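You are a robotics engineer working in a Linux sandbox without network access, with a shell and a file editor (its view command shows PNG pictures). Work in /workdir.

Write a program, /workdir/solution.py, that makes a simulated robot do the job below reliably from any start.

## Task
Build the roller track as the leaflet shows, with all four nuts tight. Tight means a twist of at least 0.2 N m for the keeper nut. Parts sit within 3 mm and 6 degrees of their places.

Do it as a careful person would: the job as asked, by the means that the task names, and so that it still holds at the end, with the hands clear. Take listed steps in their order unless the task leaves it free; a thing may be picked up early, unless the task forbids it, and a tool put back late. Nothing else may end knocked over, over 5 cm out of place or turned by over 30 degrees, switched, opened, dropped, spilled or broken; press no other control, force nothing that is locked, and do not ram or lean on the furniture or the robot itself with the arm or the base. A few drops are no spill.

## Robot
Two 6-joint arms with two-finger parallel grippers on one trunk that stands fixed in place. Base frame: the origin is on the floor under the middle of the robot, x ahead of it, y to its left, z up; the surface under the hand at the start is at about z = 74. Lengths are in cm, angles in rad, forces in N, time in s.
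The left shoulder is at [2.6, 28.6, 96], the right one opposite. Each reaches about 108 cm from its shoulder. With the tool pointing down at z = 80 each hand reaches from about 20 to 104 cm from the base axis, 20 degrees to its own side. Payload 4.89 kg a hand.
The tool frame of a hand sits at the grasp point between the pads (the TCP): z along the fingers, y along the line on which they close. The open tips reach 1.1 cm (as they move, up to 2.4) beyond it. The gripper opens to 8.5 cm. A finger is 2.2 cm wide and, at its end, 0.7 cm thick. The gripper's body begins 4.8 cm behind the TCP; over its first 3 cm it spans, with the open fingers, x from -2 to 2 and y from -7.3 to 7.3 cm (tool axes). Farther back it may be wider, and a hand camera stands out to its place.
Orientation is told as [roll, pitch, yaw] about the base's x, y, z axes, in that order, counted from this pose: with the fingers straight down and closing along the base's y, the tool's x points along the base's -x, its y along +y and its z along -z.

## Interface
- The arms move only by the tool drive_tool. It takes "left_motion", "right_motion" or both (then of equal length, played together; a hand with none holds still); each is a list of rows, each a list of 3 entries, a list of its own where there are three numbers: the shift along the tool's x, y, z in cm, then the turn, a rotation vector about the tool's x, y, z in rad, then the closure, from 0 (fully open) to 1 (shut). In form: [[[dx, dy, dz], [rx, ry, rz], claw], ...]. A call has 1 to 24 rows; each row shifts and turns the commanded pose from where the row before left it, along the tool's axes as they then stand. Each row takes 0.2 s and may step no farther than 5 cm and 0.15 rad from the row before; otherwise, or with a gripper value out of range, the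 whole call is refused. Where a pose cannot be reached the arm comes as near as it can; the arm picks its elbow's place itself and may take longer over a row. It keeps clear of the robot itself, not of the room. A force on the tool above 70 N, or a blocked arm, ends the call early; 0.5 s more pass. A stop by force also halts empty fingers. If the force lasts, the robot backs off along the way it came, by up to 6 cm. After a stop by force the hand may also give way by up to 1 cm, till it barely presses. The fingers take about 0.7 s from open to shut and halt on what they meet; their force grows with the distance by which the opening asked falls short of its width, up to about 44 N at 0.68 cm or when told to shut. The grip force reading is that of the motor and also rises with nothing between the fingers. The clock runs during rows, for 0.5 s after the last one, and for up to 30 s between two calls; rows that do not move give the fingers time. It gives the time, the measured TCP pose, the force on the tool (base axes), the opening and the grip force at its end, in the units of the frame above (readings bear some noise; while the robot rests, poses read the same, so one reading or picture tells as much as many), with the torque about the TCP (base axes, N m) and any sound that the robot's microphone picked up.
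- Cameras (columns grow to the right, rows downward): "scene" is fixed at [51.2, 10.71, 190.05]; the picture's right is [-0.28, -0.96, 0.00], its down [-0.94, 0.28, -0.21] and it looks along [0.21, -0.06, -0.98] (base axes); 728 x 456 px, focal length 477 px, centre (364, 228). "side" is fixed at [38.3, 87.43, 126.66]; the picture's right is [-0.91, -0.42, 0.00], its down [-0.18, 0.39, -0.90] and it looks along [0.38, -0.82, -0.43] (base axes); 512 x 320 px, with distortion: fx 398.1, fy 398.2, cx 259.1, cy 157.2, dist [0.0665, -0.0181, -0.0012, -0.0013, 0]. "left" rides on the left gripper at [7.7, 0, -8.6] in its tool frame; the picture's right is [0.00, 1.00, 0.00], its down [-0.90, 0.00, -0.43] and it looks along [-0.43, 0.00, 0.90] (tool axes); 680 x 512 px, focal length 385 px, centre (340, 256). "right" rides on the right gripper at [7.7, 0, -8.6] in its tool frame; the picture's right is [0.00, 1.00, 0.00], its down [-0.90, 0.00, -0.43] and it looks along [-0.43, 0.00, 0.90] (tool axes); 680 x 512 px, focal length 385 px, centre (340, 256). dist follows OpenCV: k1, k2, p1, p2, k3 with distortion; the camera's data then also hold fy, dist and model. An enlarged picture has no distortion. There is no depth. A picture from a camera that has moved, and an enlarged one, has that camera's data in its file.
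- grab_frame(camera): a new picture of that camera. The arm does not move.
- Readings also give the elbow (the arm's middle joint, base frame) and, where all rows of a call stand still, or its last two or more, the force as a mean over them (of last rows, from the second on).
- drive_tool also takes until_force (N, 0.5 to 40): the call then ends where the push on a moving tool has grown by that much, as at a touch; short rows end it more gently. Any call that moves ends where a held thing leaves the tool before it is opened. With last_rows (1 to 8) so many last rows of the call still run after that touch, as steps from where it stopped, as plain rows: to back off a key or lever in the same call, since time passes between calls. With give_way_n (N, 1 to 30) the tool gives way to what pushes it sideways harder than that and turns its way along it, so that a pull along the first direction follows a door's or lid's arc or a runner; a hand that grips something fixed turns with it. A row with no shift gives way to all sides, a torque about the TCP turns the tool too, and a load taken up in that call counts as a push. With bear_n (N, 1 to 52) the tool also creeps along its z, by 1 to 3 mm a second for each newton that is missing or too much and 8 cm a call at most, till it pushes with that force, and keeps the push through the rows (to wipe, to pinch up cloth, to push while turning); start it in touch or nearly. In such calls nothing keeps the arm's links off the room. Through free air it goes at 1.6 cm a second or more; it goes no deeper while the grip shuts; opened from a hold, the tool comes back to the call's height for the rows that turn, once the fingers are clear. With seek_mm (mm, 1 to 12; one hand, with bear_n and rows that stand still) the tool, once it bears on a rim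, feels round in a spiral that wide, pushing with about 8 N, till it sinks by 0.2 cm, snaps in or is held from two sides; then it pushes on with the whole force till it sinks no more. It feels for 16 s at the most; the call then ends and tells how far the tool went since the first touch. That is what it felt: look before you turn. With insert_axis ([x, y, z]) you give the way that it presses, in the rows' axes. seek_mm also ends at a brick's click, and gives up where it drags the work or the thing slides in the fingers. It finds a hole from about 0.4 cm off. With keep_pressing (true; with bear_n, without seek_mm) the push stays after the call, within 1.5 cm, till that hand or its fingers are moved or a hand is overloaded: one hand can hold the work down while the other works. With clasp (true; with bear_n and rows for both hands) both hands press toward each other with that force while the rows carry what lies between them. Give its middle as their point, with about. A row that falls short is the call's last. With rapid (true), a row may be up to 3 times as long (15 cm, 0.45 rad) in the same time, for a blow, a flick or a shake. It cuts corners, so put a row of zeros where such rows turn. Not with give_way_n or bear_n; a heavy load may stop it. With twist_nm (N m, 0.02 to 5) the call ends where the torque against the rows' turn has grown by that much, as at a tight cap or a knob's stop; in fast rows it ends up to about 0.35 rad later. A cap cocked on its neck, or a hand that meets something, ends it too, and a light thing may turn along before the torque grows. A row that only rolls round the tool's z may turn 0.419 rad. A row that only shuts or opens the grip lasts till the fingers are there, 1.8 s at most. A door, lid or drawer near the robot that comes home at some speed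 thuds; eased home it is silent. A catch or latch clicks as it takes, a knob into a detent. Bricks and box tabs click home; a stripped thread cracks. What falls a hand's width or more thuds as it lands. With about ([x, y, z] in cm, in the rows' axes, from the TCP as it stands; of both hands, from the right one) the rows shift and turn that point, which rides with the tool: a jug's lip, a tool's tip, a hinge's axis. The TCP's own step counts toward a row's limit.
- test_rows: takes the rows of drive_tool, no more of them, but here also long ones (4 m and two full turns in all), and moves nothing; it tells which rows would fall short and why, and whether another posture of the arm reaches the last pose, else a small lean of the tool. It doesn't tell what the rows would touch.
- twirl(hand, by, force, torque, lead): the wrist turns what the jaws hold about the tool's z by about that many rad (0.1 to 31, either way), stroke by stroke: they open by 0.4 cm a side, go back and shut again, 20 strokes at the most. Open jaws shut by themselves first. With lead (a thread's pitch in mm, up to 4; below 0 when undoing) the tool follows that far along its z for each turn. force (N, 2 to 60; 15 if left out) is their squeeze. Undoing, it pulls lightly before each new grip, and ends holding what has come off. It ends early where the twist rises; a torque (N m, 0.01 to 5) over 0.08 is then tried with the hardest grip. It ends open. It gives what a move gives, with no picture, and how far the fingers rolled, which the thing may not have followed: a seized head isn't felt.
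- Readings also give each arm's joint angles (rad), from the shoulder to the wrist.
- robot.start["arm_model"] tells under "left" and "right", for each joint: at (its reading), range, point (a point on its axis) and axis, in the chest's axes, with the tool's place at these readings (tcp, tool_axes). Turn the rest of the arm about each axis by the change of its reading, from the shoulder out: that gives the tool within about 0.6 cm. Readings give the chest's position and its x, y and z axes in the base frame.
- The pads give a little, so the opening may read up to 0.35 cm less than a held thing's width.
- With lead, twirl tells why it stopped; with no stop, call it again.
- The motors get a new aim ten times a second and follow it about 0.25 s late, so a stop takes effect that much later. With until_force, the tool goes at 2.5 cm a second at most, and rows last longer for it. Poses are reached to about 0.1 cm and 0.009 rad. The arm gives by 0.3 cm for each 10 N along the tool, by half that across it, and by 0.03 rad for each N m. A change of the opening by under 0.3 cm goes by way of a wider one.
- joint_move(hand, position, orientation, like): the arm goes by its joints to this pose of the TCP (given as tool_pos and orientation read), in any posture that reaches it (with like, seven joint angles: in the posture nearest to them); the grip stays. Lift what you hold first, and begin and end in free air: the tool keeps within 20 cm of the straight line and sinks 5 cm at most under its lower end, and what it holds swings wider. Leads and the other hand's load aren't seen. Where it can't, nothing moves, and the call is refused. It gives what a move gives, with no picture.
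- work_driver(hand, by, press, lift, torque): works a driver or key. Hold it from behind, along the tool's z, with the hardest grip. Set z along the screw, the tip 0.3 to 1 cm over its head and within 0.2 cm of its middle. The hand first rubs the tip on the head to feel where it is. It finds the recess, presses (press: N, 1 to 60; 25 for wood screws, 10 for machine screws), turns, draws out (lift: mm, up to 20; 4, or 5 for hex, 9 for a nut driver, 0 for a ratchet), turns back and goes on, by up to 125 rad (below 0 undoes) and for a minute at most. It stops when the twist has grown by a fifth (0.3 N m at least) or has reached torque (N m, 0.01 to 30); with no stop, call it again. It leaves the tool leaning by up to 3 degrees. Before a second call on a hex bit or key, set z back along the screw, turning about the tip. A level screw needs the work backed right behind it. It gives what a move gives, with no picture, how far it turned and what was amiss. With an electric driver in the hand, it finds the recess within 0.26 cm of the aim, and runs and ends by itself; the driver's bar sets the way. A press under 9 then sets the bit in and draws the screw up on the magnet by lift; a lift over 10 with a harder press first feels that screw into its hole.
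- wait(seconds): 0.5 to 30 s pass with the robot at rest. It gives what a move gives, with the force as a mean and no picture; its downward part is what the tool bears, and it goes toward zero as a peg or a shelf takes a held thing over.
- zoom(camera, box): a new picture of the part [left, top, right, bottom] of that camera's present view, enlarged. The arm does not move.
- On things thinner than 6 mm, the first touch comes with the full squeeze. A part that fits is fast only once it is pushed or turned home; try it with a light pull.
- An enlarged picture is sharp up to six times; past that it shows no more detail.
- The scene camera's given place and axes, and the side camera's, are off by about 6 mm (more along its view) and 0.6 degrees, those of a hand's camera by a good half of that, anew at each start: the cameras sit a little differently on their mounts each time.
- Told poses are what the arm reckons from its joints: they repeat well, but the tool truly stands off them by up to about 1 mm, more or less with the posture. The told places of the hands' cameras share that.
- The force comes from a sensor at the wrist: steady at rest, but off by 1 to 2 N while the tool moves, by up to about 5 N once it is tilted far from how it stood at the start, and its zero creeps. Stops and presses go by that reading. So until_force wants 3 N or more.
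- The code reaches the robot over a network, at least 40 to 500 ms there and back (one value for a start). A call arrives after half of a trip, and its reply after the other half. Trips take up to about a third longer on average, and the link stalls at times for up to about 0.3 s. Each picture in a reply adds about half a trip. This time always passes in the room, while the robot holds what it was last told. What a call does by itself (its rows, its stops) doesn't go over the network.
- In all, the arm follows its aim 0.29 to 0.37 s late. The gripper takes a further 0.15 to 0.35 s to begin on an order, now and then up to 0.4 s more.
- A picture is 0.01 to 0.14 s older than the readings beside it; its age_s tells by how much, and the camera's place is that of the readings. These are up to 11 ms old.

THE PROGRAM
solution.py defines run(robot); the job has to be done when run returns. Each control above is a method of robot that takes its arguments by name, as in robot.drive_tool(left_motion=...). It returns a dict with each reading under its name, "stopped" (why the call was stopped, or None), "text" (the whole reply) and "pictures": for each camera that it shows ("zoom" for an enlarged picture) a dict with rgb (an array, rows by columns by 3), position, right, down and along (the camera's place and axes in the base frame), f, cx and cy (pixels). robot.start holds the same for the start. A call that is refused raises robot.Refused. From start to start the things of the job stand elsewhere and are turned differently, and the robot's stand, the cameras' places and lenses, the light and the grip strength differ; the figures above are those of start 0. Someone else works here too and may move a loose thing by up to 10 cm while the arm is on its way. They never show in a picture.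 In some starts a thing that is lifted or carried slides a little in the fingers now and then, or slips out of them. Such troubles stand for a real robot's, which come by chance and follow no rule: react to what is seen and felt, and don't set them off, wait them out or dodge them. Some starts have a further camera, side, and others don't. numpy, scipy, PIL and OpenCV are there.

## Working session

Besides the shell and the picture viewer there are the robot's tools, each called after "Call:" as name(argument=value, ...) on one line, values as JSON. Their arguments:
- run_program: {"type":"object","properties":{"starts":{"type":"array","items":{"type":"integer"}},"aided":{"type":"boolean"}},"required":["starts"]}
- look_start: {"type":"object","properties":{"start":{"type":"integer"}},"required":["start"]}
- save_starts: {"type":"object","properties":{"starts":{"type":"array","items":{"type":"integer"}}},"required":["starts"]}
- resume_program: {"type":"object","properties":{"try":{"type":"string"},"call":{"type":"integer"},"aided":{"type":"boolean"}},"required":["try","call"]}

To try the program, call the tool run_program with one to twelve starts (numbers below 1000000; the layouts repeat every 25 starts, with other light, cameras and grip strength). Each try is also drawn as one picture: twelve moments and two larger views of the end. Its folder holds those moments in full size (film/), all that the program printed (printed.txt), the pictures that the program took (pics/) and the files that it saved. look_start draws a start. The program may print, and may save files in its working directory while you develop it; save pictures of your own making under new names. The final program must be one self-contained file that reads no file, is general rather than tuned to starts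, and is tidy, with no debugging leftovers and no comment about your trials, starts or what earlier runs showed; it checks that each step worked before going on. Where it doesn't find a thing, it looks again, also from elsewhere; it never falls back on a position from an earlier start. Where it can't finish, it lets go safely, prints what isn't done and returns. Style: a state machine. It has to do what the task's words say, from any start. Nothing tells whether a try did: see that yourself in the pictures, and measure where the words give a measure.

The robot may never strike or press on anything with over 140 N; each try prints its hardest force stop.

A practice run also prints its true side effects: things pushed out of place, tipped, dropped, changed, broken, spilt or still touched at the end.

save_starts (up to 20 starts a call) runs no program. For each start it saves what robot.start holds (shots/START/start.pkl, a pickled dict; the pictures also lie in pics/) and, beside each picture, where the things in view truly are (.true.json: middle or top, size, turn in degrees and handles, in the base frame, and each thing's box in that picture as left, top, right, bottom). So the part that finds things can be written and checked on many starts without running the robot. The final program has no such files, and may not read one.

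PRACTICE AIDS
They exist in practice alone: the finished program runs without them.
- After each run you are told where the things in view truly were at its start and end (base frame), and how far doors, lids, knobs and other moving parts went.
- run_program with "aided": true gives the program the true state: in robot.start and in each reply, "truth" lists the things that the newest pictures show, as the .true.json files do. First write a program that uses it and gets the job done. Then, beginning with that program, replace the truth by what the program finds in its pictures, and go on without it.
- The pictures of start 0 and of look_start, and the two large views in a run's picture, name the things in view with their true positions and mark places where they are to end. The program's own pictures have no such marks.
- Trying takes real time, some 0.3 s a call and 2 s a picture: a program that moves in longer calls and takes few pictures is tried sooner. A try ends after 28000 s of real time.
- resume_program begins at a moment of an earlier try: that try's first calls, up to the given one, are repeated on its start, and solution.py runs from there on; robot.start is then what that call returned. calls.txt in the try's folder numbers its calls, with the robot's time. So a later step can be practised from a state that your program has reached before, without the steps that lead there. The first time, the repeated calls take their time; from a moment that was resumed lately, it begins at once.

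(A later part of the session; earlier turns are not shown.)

```bash
cd /workdir && cat src/f_*.py src/g_*.py
```

```text
# ----------------------------------------------------------------------------------------------
# What is where, and how to move a hand among it.
# ----------------------------------------------------------------------------------------------

class Part:
    def __init__(self, kind, T):
        self.kind, self.pose = kind, T
        self.seat = None  # the seat that it is done with
        self.stud = None  # the seat of a nut that is on its stud, but isn't known to be tight
        self.failures = 0
        self.shifts = 0  # how often it has been moved without getting to a seat

    @property
    def place(self):
        return self.pose[:3, 3]

    @property
    def body(self):
        return self.kind.shape, self.pose


class Relief:
    """The heights of things on the table, as maps in which they are grown sideways by several margins."""

    CELL, STEP = 0.1, 0.01
    CORNER = np.array([-32, -72])
    SIZE = np.array([780, 1440])
    MARGINS = (0.15, 0.4, 0.9)
    BALL = 6.3 * unit(np.array([v for v in itertools.product((-1, 0, 1), (-1, 0, 1), (-1, 0)) if any(v)], float))

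    def __init__(self, plate, bodies):
        self.back = inv(plate)
        hulls = [apply(self.back @ T, hull) for shape, T in bodies for hull in shape.hulls]
        self.maps = np.zeros((len(self.MARGINS), *self.SIZE), np.int16)
        for hull in sorted(hulls, key=lambda h: h[:, 2].max()):
            outline = cv2.convexHull(np.round((hull[:, :2] - self.CORNER) / self.CELL)[:, ::-1].astype(np.int32))
            top = round(hull[:, 2].max() / self.STEP)
            for heights, margin in zip(self.maps, self.MARGINS):
                cv2.fillConvexPoly(heights, outline, top)
                cv2.polylines(heights, [outline], True, top, round(2 * margin / self.CELL))

    def headroom(self, points, margins=slice(None)):
        """How far points are above the relief."""
        points = points @ self.back[:3, :3].T + self.back[:3, 3]
        cells = np.clip(np.round((points[..., :2] - self.CORNER) / self.CELL), 0, self.SIZE - 1).astype(int)
        return points[..., 2] - self.STEP * self.maps[margins, cells[..., 0], cells[..., 1]]

    def grade(self, points, above=0.07):
        """For each set of points, how many of the margins it keeps, all the way up from there."""
        flat = (points @ self.back[:2, :3].T + self.back[:2, 3])[..., None, :]
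        walled = ((flat > ROOM[:, 0]) & (flat < ROOM[:, 1])).all(-1).any((-1, -2))
        return (self.headroom(points) > above).all(-1).sum(0) * ~walled

    def lay(self, kind, T):
        """Where a part comes to lie if it is lowered from a pose; a long one may end up leaning."""
        length = unit(T[:3, kind.half.argmax()] * (1, 1, 0))
        offsets = kind.skin @ T[:3, :3].T
        along = offsets @ length
        narrowed = offsets * (0.5, 0.5, 1) + 0.45 * along[:, None] * length
        slopes = np.linspace(-0.4, 0.4, 41) if kind.is_long else np.zeros(1)
        falls = (self.headroom(T[:3, 3] + narrowed, 0) + slopes[:, None] * along).min(1)
        k = (falls - 0.5 * abs(slopes)).argmax()
        return pose(T[:3, 3] - falls[k] * Z, rot(np.cross(length, Z) * math.atan(slopes[k])) @ T[:3, :3])

    def has_room(self, arm, T):
        """At which of an array of tool poses the arm's links are clear of things, walls and the other arm."""
        joints = arm.posture(T)[2]
        skin = (joints[:, :, None] + self.BALL).reshape(len(T), -1, 3)
        return (self.grade(skin) > 0) & (norm(joints[:, :, None] - arm.keep_off) > ARM_GAP).all((1, 2))

    def grade_arm(self, arm, T, points, above=0.07):
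        """The grade of the hand's points at an array of poses, but nought where the arm has no room."""
        return self.grade(apply(T, points), above) * self.has_room(arm, T)


class World:
    def __init__(self):
        self.plate = None
        self.leaflet = None
        self.parts = []

    def fixtures(self):
        return [(PLATE, self.plate), (WOOD, self.plate), (LEAFLET, self.leaflet)]

    def bodies(self, without=()):
        return self.fixtures() + [part.body for part in self.parts if part not in without]

    def relief(self, without=()):
        return Relief(self.plate, self.bodies(without))

    def height(self, points):
        return points[..., 2] - self.plate[2, 3]

    def loose(self, kind=None):
        return [part for part in self.parts if part.seat is None and kind in (None, part.kind)]

    def seat_pose(self, kind, seat):
        return self.plate @ kind.seats[seat]

    def free_seats(self, kind):
        return [k for k in range(len(kind.seats)) if not any(p.kind is kind and p.seat == k for p in self.parts)]

    def missing(self, kind):
        return len(kind.seats) - sum(part.kind is kind for part in self.parts)

    def is_locked(self, part):
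        """Whether a part that is in place is screwed on, or has a later one on it."""
        later = [other for other in self.parts if KINDS.index(other.kind) > KINDS.index(part.kind)]
        return part.kind is NUT or any((other.seat, other.stud) != (None, None) and self.are_near(part, other, 0.4)
                                       for other in later)

    @staticmethod
    def are_near(a, b, gap):
        return a.kind.shape.distance(apply(inv(a.pose) @ b.pose, b.kind.skin)).min() < gap


CRUISE = 9.8  # the least height over the table of anything that travels


def round_the_track(world, start, end):
    """Places by which the way between two poses leads round the rollers rather than over them."""
    a, b = apply(inv(world.plate), [start[:3, 3], end[:3, 3]])
    corners = [(x, s * 17, max(a[2], b[2])) for x in (-11, 7) for s in SIDES]

    def cost(via):
        path = np.concatenate([np.linspace(p, q, 60) for p, q in zip([a, *via], [*via, b])])
        return norm(np.diff(path, axis=0)) @ (1 + 15 * (abs(path[1:, :2]) < (8, 13)).all(1))

    ways = [via for count in range(3) for via in itertools.permutations(corners, count)]
    return [apply(world.plate, corner) for corner in min(ways, key=cost)]


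def route(world, arm, goal, load=None):
    """Poses that take the hand up and across to above the goal without touching anything, or None.

    load: points of what the hand holds, in its frame. A small thing is kept from where it could fall in."""
    points = hand_points(round(max(arm.opening, FULL_OPENING * (1 - arm.claw)), 1))
    if load is not None:
        points = np.vstack([points, load])
    relief = world.relief()
    ends = np.array([arm.aim, goal])
    lifts = np.maximum(CRUISE - world.height(apply(ends, points)).min(1), 0)
    start, end = arm.within_reach(shifted(ends, lifts[:, None] * Z))
    rise = [*line(arm.aim, start, 2.5), start] if lifts[0] > 0.3 else []
    start = start if rise else arm.aim
    ways = [(aside, up, ()) for aside, up in ((0, 0), (0, 1.5), (4, 1), (8, 2), (14, 3), (22, 5), (8, 12), (30, 12))]
    if load is not None and np.ptp(load, axis=0).max() < 10 and not world.free_seats(ROLLER):
        ways.insert(0, (0, 0, round_the_track(world, start, end)))
    for aside, up, via in ways:
        detour = up * Z - aside * world.plate[:3, 0]
        for extra_turns in (0, 1, -1):
            across = line(start, shifted(start, detour)) if up else []
            across += line(shifted(start, detour), shifted(end, detour), 4.2, extra_turns, via)
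            across += line(shifted(end, detour), end) if up else []
            across = arm.within_reach(np.array([start, *across]))
            spare, roll, _ = arm.posture(across)
            if abs(np.diff(roll)).max() < 1 and spare.min() > -0.1:
                between = np.array([T for A, B in zip(across, across[1:]) for T in line(A, B, 1.5)])
                if relief.grade_arm(arm, between, points, 0.5).min() >= 2:
                    return [*rise, *across[1:], end]
    return None


def choose_homes(world, arms):
    """Gives each arm a resting place as far out to its side as the room allows."""
    relief = world.relief()
    for arm in arms:
        turns = [rot(arm.outward * angle * Z) for angle in np.radians(np.arange(40, -25, -5))]
        homes = np.array([pose(arm.base + R @ (38, 0, 14), R @ DOWN) for R in turns])
        arm.home = homes[(relief.grade_arm(arm, homes, hand_points(FULL_OPENING) * (1.3, 1.3, 1)) > 2).argmax()]
    for arm, other in zip(arms, arms[::-1]):
        arm.keep_off = np.vstack([other.posture(other.home[None])[2][0], apply(other.home, [(0, 0, 0), (0, 0, -12)])])


def viewpoints(world, arms, target, distance, direction):
    """Hands and tool poses whose camera looks at the target about along a direction, the best first."""
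    relief = world.relief()
    turns = np.array([turn(yaw * Z) @ turn(-tilt * Y) @ pose(rotation=DOWN)
                      for yaw in np.radians(np.arange(0, 360, 15)) for tilt in np.radians((-12, 0, 10, 20, 30, 42))])
    options = []
    for rank, arm in enumerate(arms):
        rays = (turns @ arm.mount)[:, :3, :3] @ unit(np.array([0, -0.1, 1]))
        T = shifted(turns, target - distance * rays - (turns @ arm.mount)[:, :3, 3])
        spare, roll, _ = arm.posture(T)
        good = (spare > 0) & (abs(roll) < 2.6) & (relief.grade_arm(arm, T, hand_points(FULL_OPENING), 2.5) > 2)
        cost = 4 * norm(rays - unit(direction)) + 0.3 * abs(roll - arm.posture(arm.aim[None])[1]) + 1.2 * rank
        options += [(cost[k], arm, T[k]) for k in np.flatnonzero(good)]
    return [option[1:] for option in sorted(options, key=lambda option: option[0])]


# ----------------------------------------------------------------------------------------------
# Finding the loose parts: colour proposes, edges decide.
# ----------------------------------------------------------------------------------------------

SEARCH_CELL = 0.25
SURE, FAIR, LIKELY = 0.68, 0.56, 0.48  # levels of credibility
IN_PLACE = 0.27  # how far a part may seem to be off its seat


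def colours(world, sight):
    """For each kind, how well each pixel suits it."""
    if sight.colours is None:
        warm, green, bright = tints(sight)
        hue = green / np.maximum(warm, 0.3)
        grey = ramp(warm, 0.08, 0.2) * ramp(warm, 0.7, 0.55)
        plate = np.float32(sight.cover([(PLATE, world.plate)], 2))
        contrast = bright - (np.median(bright[plate > 0]) if plate.any() else 0)
        off_plate = 1 - np.maximum(plate, np.float32(0.5) * sight.cover([(LEAFLET, world.leaflet)]))
        maps = {BLOCK: ramp(warm, 0.55, 0.9) * ramp(hue, 0.06, 0.13) * ramp(hue, 0.37, 0.29),
                BAR: ramp(warm, 0.7, 1.2) * ramp(hue, 0.2, 0.28),
                STOP: ramp(warm, 1.0, 1.3) * ramp(hue, 0.15, 0.09),
                ROLLER: grey * (off_plate + plate * ramp(contrast, 0.0, 0.25)),
                GUIDE: grey * (off_plate * ramp(bright, -0.8, -0.2) + plate * ramp(contrast, 0.05, 0.4)),
                NUT: grey * (off_plate * ramp(bright, 0.2, -0.1) + plate * ramp(contrast, -0.05, -0.3))}
        sight.colours = {kind: (255 * suits).astype(np.uint8) for kind, suits in maps.items()}
    return sight.colours


def footprint(kind, T):
    """A filter that responds to the part's outline from above, filled, amid something else."""
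    flat = kind.skin @ T[:2, :3].T / SEARCH_CELL
    half = math.ceil(abs(flat).max()) + 4
    inside = np.zeros((2 * half + 1,) * 2, np.uint8)
    for hull in kind.shape.hulls:
        corners = np.round(hull @ T[1::-1, :3].T / SEARCH_CELL + half).astype(np.int32)
        cv2.fillConvexPoly(inside, cv2.convexHull(corners), 1)
    near, far = (cv2.dilate(inside, np.ones((k, k))) for k in (3, 7))
    return (inside / inside.sum() - 0.8 * (far - near) / (far - near).sum()).astype(np.float32)


def proposals(world, kind, sights, known, region):
    """Places in a region of the table where a kind's colour shows, best first, each with likely poses."""
    x, y = (np.arange(low, high, SEARCH_CELL) for low, high in region.T)
    cells = np.stack(np.meshgrid(x, y, [0], indexing="ij"), -1)[:, :, 0]
    ground = apply(world.plate, cells + 0.9 * Z * (abs(cells[..., :2]) < PLATE.high[:2]).all(-1, keepdims=True))
    unexplained = [1 - sight.cover(sight.blockers + [part.body for part in known], 2) for sight in sights]
    scores, lies, top = [], [], np.float32(0)
    for rank, rest in enumerate(kind.rests):
        points = ground + rest[:3, 3]
        votes, total = np.zeros(cells.shape[:2]), 1e-9
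        for sight, free in zip(sights, unexplained):
            pixels = sight.project(points)
            weight = sight.frames(pixels) * sample(free, pixels) * unit(sight.eye - points)[..., 2] ** 6
            votes, total = votes + weight * sample(colours(world, sight)[kind], pixels) / 255, total + weight
        votes = ((votes / total) ** 1.5).astype(np.float32)
        for yaw in kind.yaws(rest):
            lies.append((rank, turn(yaw * Z) @ rest))
            score = cv2.filter2D(votes, -1, footprint(kind, lies[-1][1]), borderType=cv2.BORDER_CONSTANT)
            scores.append(cv2.convertScaleAbs(np.maximum(score, 0), alpha=255))
            top = np.maximum(top, score)
    peaks = np.argwhere((top == cv2.dilate(top, np.ones((9, 9)))) & (top > 0.12))
    for i, j in sorted(peaks, key=lambda peak: -top[tuple(peak)]):
        here = np.array([score[i, j] for score in scores]) / 255
        fair = [k for k in np.argsort(-here) if here[k] > 0.55 * top[i, j]]
        yield [(lies[k][0], world.plate @ shifted(lies[k][1], cells[i, j])) for k in fair[:12 if kind.is_long else 72]]


def clearest(sights, kind, T, others, count):
    """The pictures that show most of a part; of a bar they have to show a hole."""
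    points = apply(T, kind.skin[:30]) + 0.3 * Z
    if kind is BAR:
        sights = [sight for sight in sights if sight.sees(apply(T, BAR_HOLES) + 0.6 * Z, others).any()]
    shown = [(sight.sees(points, others).mean() ** 2 * sight.scale(T[:3, 3]) * unit(sight.eye - T[:3, 3])[2] ** 2, sight)
             for sight in sights]
    return [sight for merit, sight in sorted(shown, key=lambda entry: -entry[0])[:count] if merit > 1]


def refit(world, kind, T, sights, others, slack):
    """A part's pose from its edges; one that lies flat on the table is kept so."""
    if kind is BAR:
        T = fit(kind.shape, T, sights, (1, 1, 0.02, 1e-3, 1e-3, 0.2), slack, None, others)
        T = lock_on(kind.shape, T, sights, np.arange(-2.5, 2.5, 0.1)[:, None] * T[:3, 1], others)[1]
    for rest in kind.rests:
        for flip in kind.flips:
            up = (rest @ flip)[2, :3]
            if kind.axis is not None and abs(up[kind.axis]) < 0.5:
                up = unit(T[2, :3] * (np.arange(3) != kind.axis))
            if T[2, :3] @ up > math.cos(0.015) and abs(world.height(T[:3, 3]) - rest[2, 3]) < 0.2:
                T = pose((*T[:2, 3], world.plate[2, 3] + rest[2, 3]), swing(T[:3, :3] @ up, Z) @ T[:3, :3])
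                return fit(kind.shape, T, sights, (1, 1, 0.02, 1e-3, 1e-3, 0.2), slack, None, others)
    return fit(kind.shape, T, sights, (1, 1, 0.3, 0.05, 0.05, 0.2), slack, None, others)


def credibility(world, kind, T, sights, others):
    """How well a part at this pose explains the pictures, by edges and by colour, from 0 to 1."""
    suits = [np.zeros(1)]
    for sight in sights:
        points = apply(T, kind.skin[:300] * 0.85)
        suits.append(sample(colours(world, sight)[kind], sight.project(points[sight.sees(points, others)])) / 255)
    return support(kind.shape, T, sights, others, 0.07) * (0.5 + 0.5 * ramp(np.concatenate(suits).mean(), 0.1, 0.55))


def overlaps(kind, T, bodies):
    points = apply(T, kind.skin[:400])
    return any((shape.distance(apply(inv(B), points)) < -0.25).mean() > 0.04 for shape, B in bodies)


def examine(world, kind, guesses, sights, known, relief):
    """The best pose of a part near some guesses, with its credibility."""
    others = world.fixtures() + [part.body for part in known]
    views = clearest(sights, kind, relief.lay(kind, guesses[0][1]), others, 3)
    shifts = grid(0.5 + 0.1 * kind.half.max(), 0.18) @ world.plate[:3, :3].T
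    tries = [(*lock_on(kind.shape, relief.lay(kind, T), views[:2], shifts, others), rank, T) for rank, T in guesses]
    results = []
    for rank in {entry[2] for entry in tries}:
        _, locked, _, T = best([entry for entry in tries if entry[2] == rank])
        starts = [relief.lay(kind, pose(locked[:3, 3], T[:3, :3])), locked]
        if rank == guesses[0][0]:
            starts.append(relief.lay(kind, guesses[0][1]))
        for start in starts:
            T_fit = refit(world, kind, start, views, others, 0.3 + 0.03 * kind.half.max())
            merit = credibility(world, kind, T_fit, views, others) - 0.05 * (rank > 0)
            results.append((merit * (not overlaps(kind, T_fit, others)), T_fit))
    return best(results)


def spot(world, kind, sights, wanted, region=TABLE_TOP, without=()):
    """Up to so many parts of a kind that the pictures show, other than the known ones."""
    known = [part for part in world.parts if part not in without]
    relief = Relief(world.plate, [body for body in world.bodies(without) if body[0] is not LEAFLET])
    found = []
    for guesses in itertools.islice(proposals(world, kind, sights, known, region), 2 * wanted + 6):
        if sum(merit > SURE for merit, _ in found) < wanted:
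            found.append(examine(world, kind, guesses, sights, known, relief))
    parts = []
    for merit, T in sorted(found, key=lambda entry: -entry[0]):
        if merit > LIKELY and len(parts) < wanted and not overlaps(kind, T, [part.body for part in parts]):
            parts.append(Part(kind, T))
    return parts


def around(world, place, reach):
    """The region of the table about a place."""
    return np.clip(apply(inv(world.plate), place)[:2] + np.array([[-reach], [reach]]), *TABLE_TOP)


def realign(world, sight, others):
    """Corrects a picture's camera by the plate's edges in it. Returns where the plate stands by the arm's readings."""
    plate = fit(PLATE, world.plate, [sight], (0.2, 0.2, 0.1, 0.003, 0.003, 0.005), 0.25, None, others)
    sight.camera = world.plate @ inv(plate) @ sight.camera
    sight.blockers = [(shape, world.plate @ inv(plate) @ T) for shape, T in sight.blockers]
    return plate


def showing(sights, kind, T, others, share):
    """The pictures that would show so much of a part."""
    return [sight for sight in sights if sight.sees(apply(T, kind.skin[:60]) + 0.3 * Z, others).mean() > share]


def examine_seat(world, kind, seat, sights, without=()):
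    """The credibility and the pose of a part that is in a seat, or clearly caught on the way into it."""
    seated, others = world.seat_pose(kind, seat), world.bodies(without)
    views = clearest(sights, kind, seated, others, 2)
    tries = []
    for rise in np.arange(0, kind.entry, 0.45):
        T = fit(kind.shape, shifted(seated, rise * Z), views, (0.05, 0.05, 0.03, 3e-3, 3e-3, 0.015), 0.15, None, others)
        merit = credibility(world, kind, T, views, others)
        tries.append((merit - 0.15 * (rise > 0), merit, T))
    return best(tries)[1:]


def is_seated(world, kind, seat, sights, without=()):
    merit, T = examine_seat(world, kind, seat, sights, without)
    return merit > LIKELY and kind.apart(world.seat_pose(kind, seat), T)[0] < IN_PLACE


def recognise(world, part, sights):
    """Finds a loose part again, where it was or near by; tells whether it did."""
    kind, others = part.kind, world.bodies([part])
    if part.stud is not None:
        merit, part.pose = examine_seat(world, kind, part.stud, sights, [part])
        return merit > FAIR
    views = clearest(sights, kind, part.pose, others, 3)
    tries = [refit(world, kind, part.pose, views, others, 0.35)]
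    merits = [credibility(world, kind, tries[0], views, others) + 0.05]
    if merits[0] < SURE + 0.1:
        for found in spot(world, kind, sights, 1, around(world, part.place, 10 + kind.half.max()), [part]):
            tries.append(found.pose)
            merits.append(credibility(world, kind, found.pose, clearest(sights, kind, found.pose, others, 3), others))
    merit, part.pose = best(zip(merits, tries))
    return merit > LIKELY


def adopt(world, kind, sights):
    """Takes note of missing parts that turn out to be in or on a seat."""
    for seat in world.free_seats(kind):
        T = world.seat_pose(kind, seat)
        views = showing(sights, kind, T, world.bodies(), 0.4)
        if world.missing(kind) and views and not any(norm(part.place - T[:3, 3]) < 1.5 for part in world.loose(kind)):
            merit, seen = examine_seat(world, kind, seat, views)
            if merit > SURE:
                part = Part(kind, seen)
                if kind is NUT:
                    part.stud = seat
                elif kind.apart(T, seen)[0] < IN_PLACE:
                    part.pose, part.seat = T, seat
                world.parts.append(part)


def review(world, sights, region):
    """Brings the loose parts in a region up to date with new pictures, and looks for the missing ones."""
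    for part in world.loose():
        near = (abs(apply(inv(world.plate), part.place)[:2] - region.mean(0)) < np.diff(region, axis=0) / 2).all()
        views = showing(sights, part.kind, part.pose, world.bodies([part]), 0.7)
        if near and views and not recognise(world, part, views):
            world.parts.remove(part)
    for kind in (BAR, STOP, ROLLER, BLOCK, GUIDE, NUT):
        adopt(world, kind, sights)
        if world.missing(kind):
            world.parts += spot(world, kind, sights, world.missing(kind), region)


def fit_held(kind, hold, sight, others):
    """The pose of a part between the fingers, where it may have slid or turned, and its support."""
    expected, axes = sight.tool @ inv(hold), sight.tool[:3, :3]
    steady = fit(kind.shape, expected, [sight], (0.2, 0.1, 0.05, 0.01, 0.01, 0.03), 0.2, axes, others)
    pads = shifted(sight.tool, 1.5 * axes[:, 2])
    tries = [lock_on(kind.shape, pads @ turn(angle * Y) @ inv(pads) @ expected, [sight],
                     grid(1.2, 0.1, axes[:, 0], axes[:, 2]), others) for angle in np.arange(-8, 9) * 0.05]
    starts = [steady] + [T for _, T in sorted(tries, key=lambda entry: -entry[0])[:2]]
    slid = [fit(kind.shape, T, [sight], (0.5, 0.1, 0.5, 0.02, 0.1, 0.03), 0.2, axes, others) for T in starts]
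    fits = []
    for T in (steady, *slid):
        shown = support(kind.shape, T, [sight], others, 0.03)
        doubt = 0.1 * (T is not steady) + 0.7 * angle_between(T, expected) + 0.1 * abs((T - expected)[:3, 3] @ axes[:, 0])
        fits.append((shown - doubt, shown, T))
    return best(fits)[1:]
```

```bash
cd /workdir && cat src/h_*.py
```

```text
# ----------------------------------------------------------------------------------------------
# Choosing what to take, how to hold it and where to put it.
# ----------------------------------------------------------------------------------------------

PICK_SWEEP, RELEASE_SWEEP = 0.35, 0.3  # how far each finger stands off the part, at the least
HOVER = 0.35  # how far above its entry a part is lined up
NUT_TILT = 0.14  # how far the hand may tilt while it turns a nut
Move = collections.namedtuple("Move", "cost arm part width pick room goal seat is_slide", defaults=[False])
Grasps = collections.namedtuple("Grasps", "poses widths costs")
Holds = collections.namedtuple("Holds", "cost tool room")


def tilt_of(T):
    return np.arccos(np.clip(-T[..., 2, 2], -1, 1))


def is_in_close_view(points):
    """Which points in the tool's frame the hand's camera sees from about straight on."""
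    local = apply(inv(MOUNT), points)
    return abs(local[:, 1] / local[:, 2] + 0.35) < 0.18


@functools.lru_cache(None)
def grasps(kind, offsets=None):
    """Ways to hold a kind of part, up to its likenesses, as tool poses in its frame."""
    pad = np.array([(x, 0, z) for x in np.arange(-1.05, 1.1, 0.1) for z in np.arange(-3.55, -0.1, 0.1)])
    length = np.eye(3)[kind.half.argmax()]
    steepest = 45 if kind.is_long else 90 if kind in (GUIDE, STOP) else 180
    angles = np.r_[-steepest:steepest + 1:7.5, (-5, -2.5, 2.5, 5) if kind is NUT else ()]
    found = []
    ways = [(pinch, -X if pinch is Z else rot(angle * pinch) @ -Z)
            for pinch in kind.pinches for angle in np.radians([0] if pinch is Z else angles)]
    for pinch, ahead in ways:
        R = np.array([np.cross(pinch, ahead), pinch, ahead]).T
        width, face = 2 * kind.half @ pinch, (kind.shape.high @ pinch - 0.02) * Y
        for depth, offset in itertools.product(kind.depths, offsets or kind.offsets):
            tip = depth * R[:, 2] + offset * length
            contact = (pad + face) @ R.T + tip
            contact = contact[kind.shape.distance(contact) < 0.02]
            G = pose(tip - finger_tip(width) * R[:, 2], R)
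            x, _, z = apply(inv(G), kind.skin).T
            if len(contact) > 35 and not (z < -4.2 - 3 * ramp(abs(x), 2.5, 5)).any():
                lever = norm(contact.mean(0) * (1 - pinch))
                is_blind = kind is BAR and not is_in_close_view(apply(inv(G), BAR_HOLES)).any()
                found.append((G, width, math.log(500 / len(contact)) + 0.25 * lever + 0.02 * lever ** 2 + 2.5 * is_blind))
    return Grasps(*[np.array(column) for column in zip(*found)])


def holds(relief, arm, kind, T, sweep, rise=1.5, among=slice(None), ways=None):
    """For each grasp, the best way for an arm to hold a part at T with it, and to lift it by so much."""
    poses, widths, _ = ways or grasps(kind)
    tools = kind.likenesses(T)[:, None] @ poses
    tilt, lean = tilt_of(tools), abs(tools[..., 2, 1])
    possible = np.zeros(tilt.shape, bool)
    possible[:, among] = True
    possible &= (tilt < 1.1) & (lean < 0.6)
    possible[possible] = arm.reaches(shifted(tools[possible], rise * Z), 0.2)
    spare, roll, _ = arm.posture(tools[possible])
    strain = np.where(possible, 2 * tilt + 2 * tilt ** 2 + 2 * lean, np.inf)
    strain[possible] += 0.05 * abs(roll) + ramp(abs(roll), 2.4, 3) + 0.4 * ramp(spare, 2.5, 0.5)
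    every = np.arange(len(poses))
    found = Holds(np.full(len(poses), np.inf), tools[0].copy(), np.zeros(len(poses), int))
    for choice, width in itertools.product(strain.argsort(0), set(widths)):
        k = every[(strain[choice, every] < found.cost) & (widths == width)]
        if len(k):
            room = relief.grade_arm(arm, tools[choice[k], k], hand_points(width, sweep))
            room *= relief.has_room(arm, arm.within_reach(shifted(tools[choice[k], k], (CRUISE + 1) * Z)))
            cost = strain[choice[k], k] + np.array([np.inf, 1.2, 0.3, 0])[room]
            better = cost < found.cost[k]
            k = k[better]
            found.cost[k], found.tool[k], found.room[k] = cost[better], tools[choice[k], k], room[better]
    return found


def cheapest(moves):
    return min((move for move in moves if move and np.isfinite(move.cost)), key=lambda move: move.cost, default=None)


def is_by_plate(points):
    return (abs(points[:, :2]) < PLATE.high[:2] + 4).all(1).any()


def gets_shut_in(world, arms, part):
    """Whether a part would be hard to pick up once the seats that may come before its own are filled."""
    if not is_by_plate(apply(inv(world.plate) @ part.pose, part.kind.skin)):
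        return False
    built = [Part(kind, world.plate @ seat) for kind in KINDS[:KINDS.index(part.kind) + 1] for seat in kind.seats]
    relief = Relief(world.plate, world.fixtures() + [other.body for other in built if not world.are_near(part, other, 0.4)])
    return all(holds(relief, arm, part.kind, part.pose, PICK_SWEEP).room.max() < 2 for arm in arms)


def remembered(method):
    """Makes a planner's method work out each answer only once."""
    def recall(self, *arguments):
        if (method, arguments) not in self.memory:
            self.memory[method, arguments] = method(self, *arguments)
        return self.memory[method, arguments]
    return recall


class Planner:
    """Plans the next move of a part of one kind, in the world as it stands, without some of its parts."""

    def __init__(self, world, arms, kind, without=()):
        self.world, self.arms, self.kind, self.without = world, arms, kind, list(without)
        self.grasps = grasps(kind)
        self.memory = {}

    @remembered
    def relief(self, part):
        return self.world.relief([part, *self.without])

    @remembered
    def picks(self, arm, part):
        """Holds of a part where it lies. Failures stir their costs, so that others get a turn."""
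        relief = self.relief(part)
        found = holds(relief, arm, self.kind, part.pose, PICK_SWEEP)
        is_buried = relief.lay(self.kind, part.pose)[2, 3] > part.place[2] + 1.2 and any(
            other.place[2] > part.place[2] and self.world.are_near(part, other, 0.5)
            for other in self.world.loose() if other not in [part, *self.without])
        stir = np.random.default_rng(part.failures).random(len(found.cost)) * 0.5 * part.failures
        return found._replace(cost=found.cost + stir + (np.inf if is_buried else 0))

    @remembered
    def puts(self, arm, seat):
        """Holds of a part in a seat, unless something lies over it."""
        world, kind = self.world, self.kind
        goal = world.seat_pose(kind, seat)
        found = holds(self.relief(None), arm, kind, goal, RELEASE_SWEEP, kind.entry + HOVER)
        loose = Relief(world.plate, [part.body for part in world.loose() if part not in self.without])
        extra = np.inf if loose.headroom(apply(goal, kind.skin), 1).min() < 0 else 0
        if kind is NUT:
            extra += np.where(tilt_of(found.tool) < NUT_TILT, 8 * tilt_of(found.tool), np.inf)
        return found._replace(cost=found.cost + extra)

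    def move(self, arm, part, puts, seat, extra=0.0):
        """The best move that takes a part and ends in one of the given holds."""
        picks = self.picks(arm, part)
        cost = picks.cost + self.grasps.costs + puts.cost + extra
        k = cost.argmin()
        cost = cost[k] + 0.005 * norm(picks.tool[k, :3, 3] - puts.tool[k, :3, 3]) + 0.2 * self.arms.index(arm)
        return Move(cost, arm, part, self.grasps.widths[k], picks.tool[k], picks.room[k], puts.tool[k], seat)

    def direct(self, parts, seats):
        """A move straight to a seat; the hardest seat comes first, while there is a choice of parts."""
        moves = [cheapest(self.move(arm, part, self.puts(arm, seat), seat) for arm in self.arms for part in parts)
                 for seat in seats]
        return max(filter(None, moves), key=lambda move: move.cost, default=None)

    def spots(self, part, towards, rest):
        """Some spots on the free table, the handiest first, each as a list of poses that rest there."""
        world, kind = self.world, self.kind
        cells = np.array([(x, y, 0) for x in np.arange(-21, 18, 3.0) for y in np.arange(-48, 49, 3.0)])
        places = apply(world.plate, cells)
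        reach = np.array([norm((places - arm.base)[:, :2]) for arm in self.arms]).max(0)
        cost = 0.3 * norm(places - part.place) + norm(places - towards) + 3 * np.maximum(reach - 84, 0)
        yaws = np.arange(0, kind.yaws(rest).max() + 0.01, np.pi / 4)
        ring = np.array([rot(angle * Z)[0] for angle in np.arange(12) * np.pi / 6])
        used = []
        for k in np.argsort(cost):
            if len(used) < 24 and all(norm(cells[k] - cell) > 5 for cell in used):
                poses = []
                for T in [pose(cells[k], rot(yaw * Z)) @ rest for yaw in yaws]:
                    outline = apply(T, kind.skin[:100]) * (1, 1, 0)
                    rim = apply(world.plate, np.vstack([outline, *(outline + 3 * ring[:, None])]))
                    is_apart = outline[:, 0].min() > TABLE_TOP[0, 0] + 3 and not is_by_plate(outline)
                    if is_apart and self.relief(part).headroom(rim, 2).min() > -0.05:
                        poses.append(world.plate @ T)
                if poses:
                    used.append(cells[k])
                    yield poses

    def relay(self, part, seats, rest):
        """A move to a spot on the table, from where the part can go on to one of the seats, if any are given."""
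        onward = [(arm, self.puts(arm, seat).cost + self.grasps.costs) for arm in self.arms for seat in seats]
        takers = {arm: np.isfinite(self.picks(arm, part).cost) for arm in self.arms}
        if not any(map(np.any, takers.values())) or (seats and not any(np.isfinite(c).any() for _, c in onward)):
            return None
        towards = self.world.seat_pose(self.kind, seats[0])[:3, 3] if seats else part.place
        hold_at = functools.partial(holds, self.relief(part), kind=self.kind, sweep=PICK_SWEEP)
        moves = []
        for poses in self.spots(part, towards, rest):
            for T in poses:
                later = min([(cost + hold_at(arm, T=T, among=np.isfinite(cost)).cost).min() for arm, cost in onward],
                            default=0.0)
                if np.isfinite(later):
                    moves += [self.move(arm, part, hold_at(arm, T=T, among=among), None, later)
                              for arm, among in takers.items()]
            if sum(np.isfinite(move.cost) for move in moves) >= 4:
                break
        return cheapest(moves)

    def slide(self, part):
        """A move that draws a bar over the table by one end, to where it can be lifted."""
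        relief, ends = self.relief(part), grasps(BAR, BAR_ENDS)
        core = apply(part.pose, BAR.skin[:300] * (0.6, 0.97, 0))
        picks = [(arm, holds(relief, arm, BAR, part.pose, PICK_SWEEP, 0.5, ways=ends)) for arm in self.arms]
        picks = sorted([(found.cost[k] + ends.costs[k], arm, found.tool[k], found.room[k]) for arm, found in picks
                        for k in np.flatnonzero(np.isfinite(found.cost))], key=lambda pick: pick[0])
        moves = []
        for shift in sorted(grid(24, 3.0, *unit(part.pose[:3, :2].T * (1, 1, 0))), key=norm):
            path = np.linspace(0, 1, 2 + int(2 * norm(shift)))[:, None] * shift
            is_off_table = apply(relief.back, core + shift)[:, 0].min() < TABLE_TOP[0, 0]
            if len(moves) > 8 or not picks or is_off_table or relief.headroom(core + path[1:, None], 0).min() < 0:
                continue
            later = min((holds(relief, arm, BAR, shifted(part.pose, shift), PICK_SWEEP).cost + self.grasps.costs).min()
                        for arm in self.arms)
            for cost, arm, tool, room in picks[:60 * np.isfinite(later)]:
                tools = shifted(np.array([tool] * len(path)), path)
                if arm.reaches(tools).all() and relief.grade_arm(arm, tools, hand_points(ends.widths[0], PICK_SWEEP)).all():
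                    moves.append(Move(cost + later + 0.1 * norm(shift), arm, part, ends.widths[0], tool, room, tools[-1], None, True))
                    break
        return cheapest(moves)

    def parking(self, move, hold):
        """A tool pose that has a part on or just over the free table, with the hold that the hand has on it."""
        way = Grasps(hold[None], np.array([move.width]), np.zeros(1))
        for gap, rest in itertools.product((0.2, 0.6, 1.2), self.kind.rests):
            for T in itertools.chain.from_iterable(self.spots(move.part, move.part.place, rest)):
                found = holds(self.relief(move.part), move.arm, self.kind, shifted(T, gap * Z), RELEASE_SWEEP, ways=way)
                if np.isfinite(found.cost[0]):
                    return found.tool[0]
        return None


def candidate_moves(world, arms, kind):
    """Moves towards filling a kind's seats, or None for each way that is barred, in the order of preference."""
    parts, seats = world.loose(kind), world.free_seats(kind)
    for part in parts:
        if part.stud is not None:
            yield Planner(world, arms, kind, [part]).direct([part], [part.stud])
    parts = [part for part in parts if part.stud is None]
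    planner = Planner(world, arms, kind)
    for part in world.loose():
        if part.stud is None and gets_shut_in(world, arms, part):
            yield planner.direct([part], seats) if part.kind is kind else None
            yield Planner(world, arms, part.kind).relay(part, [], part.kind.rests[0])
    yield planner.direct(parts, seats)
    for rest, part in itertools.product(kind.rests, parts):
        yield planner.relay(part, seats, rest)
    sites = parts + [Part(kind, world.seat_pose(kind, seat)) for seat in seats]
    for other in sorted(world.loose(), key=lambda other: (other.shifts, other not in parts, -other.place[2])):
        if other.stud is None and any(world.are_near(site, other, 4) for site in sites):
            planner = Planner(world, arms, other.kind)
            for rest in other.kind.rests:
                yield planner.relay(other, [], rest)
            if other.kind is BAR:
                yield planner.slide(other)


def plan(world, arms, kind):
    """The next move: freeing a part, to a seat, by way of the table, turning a part over, or clearing the way."""
    return next(filter(None, candidate_moves(world, arms, kind)), None)
```

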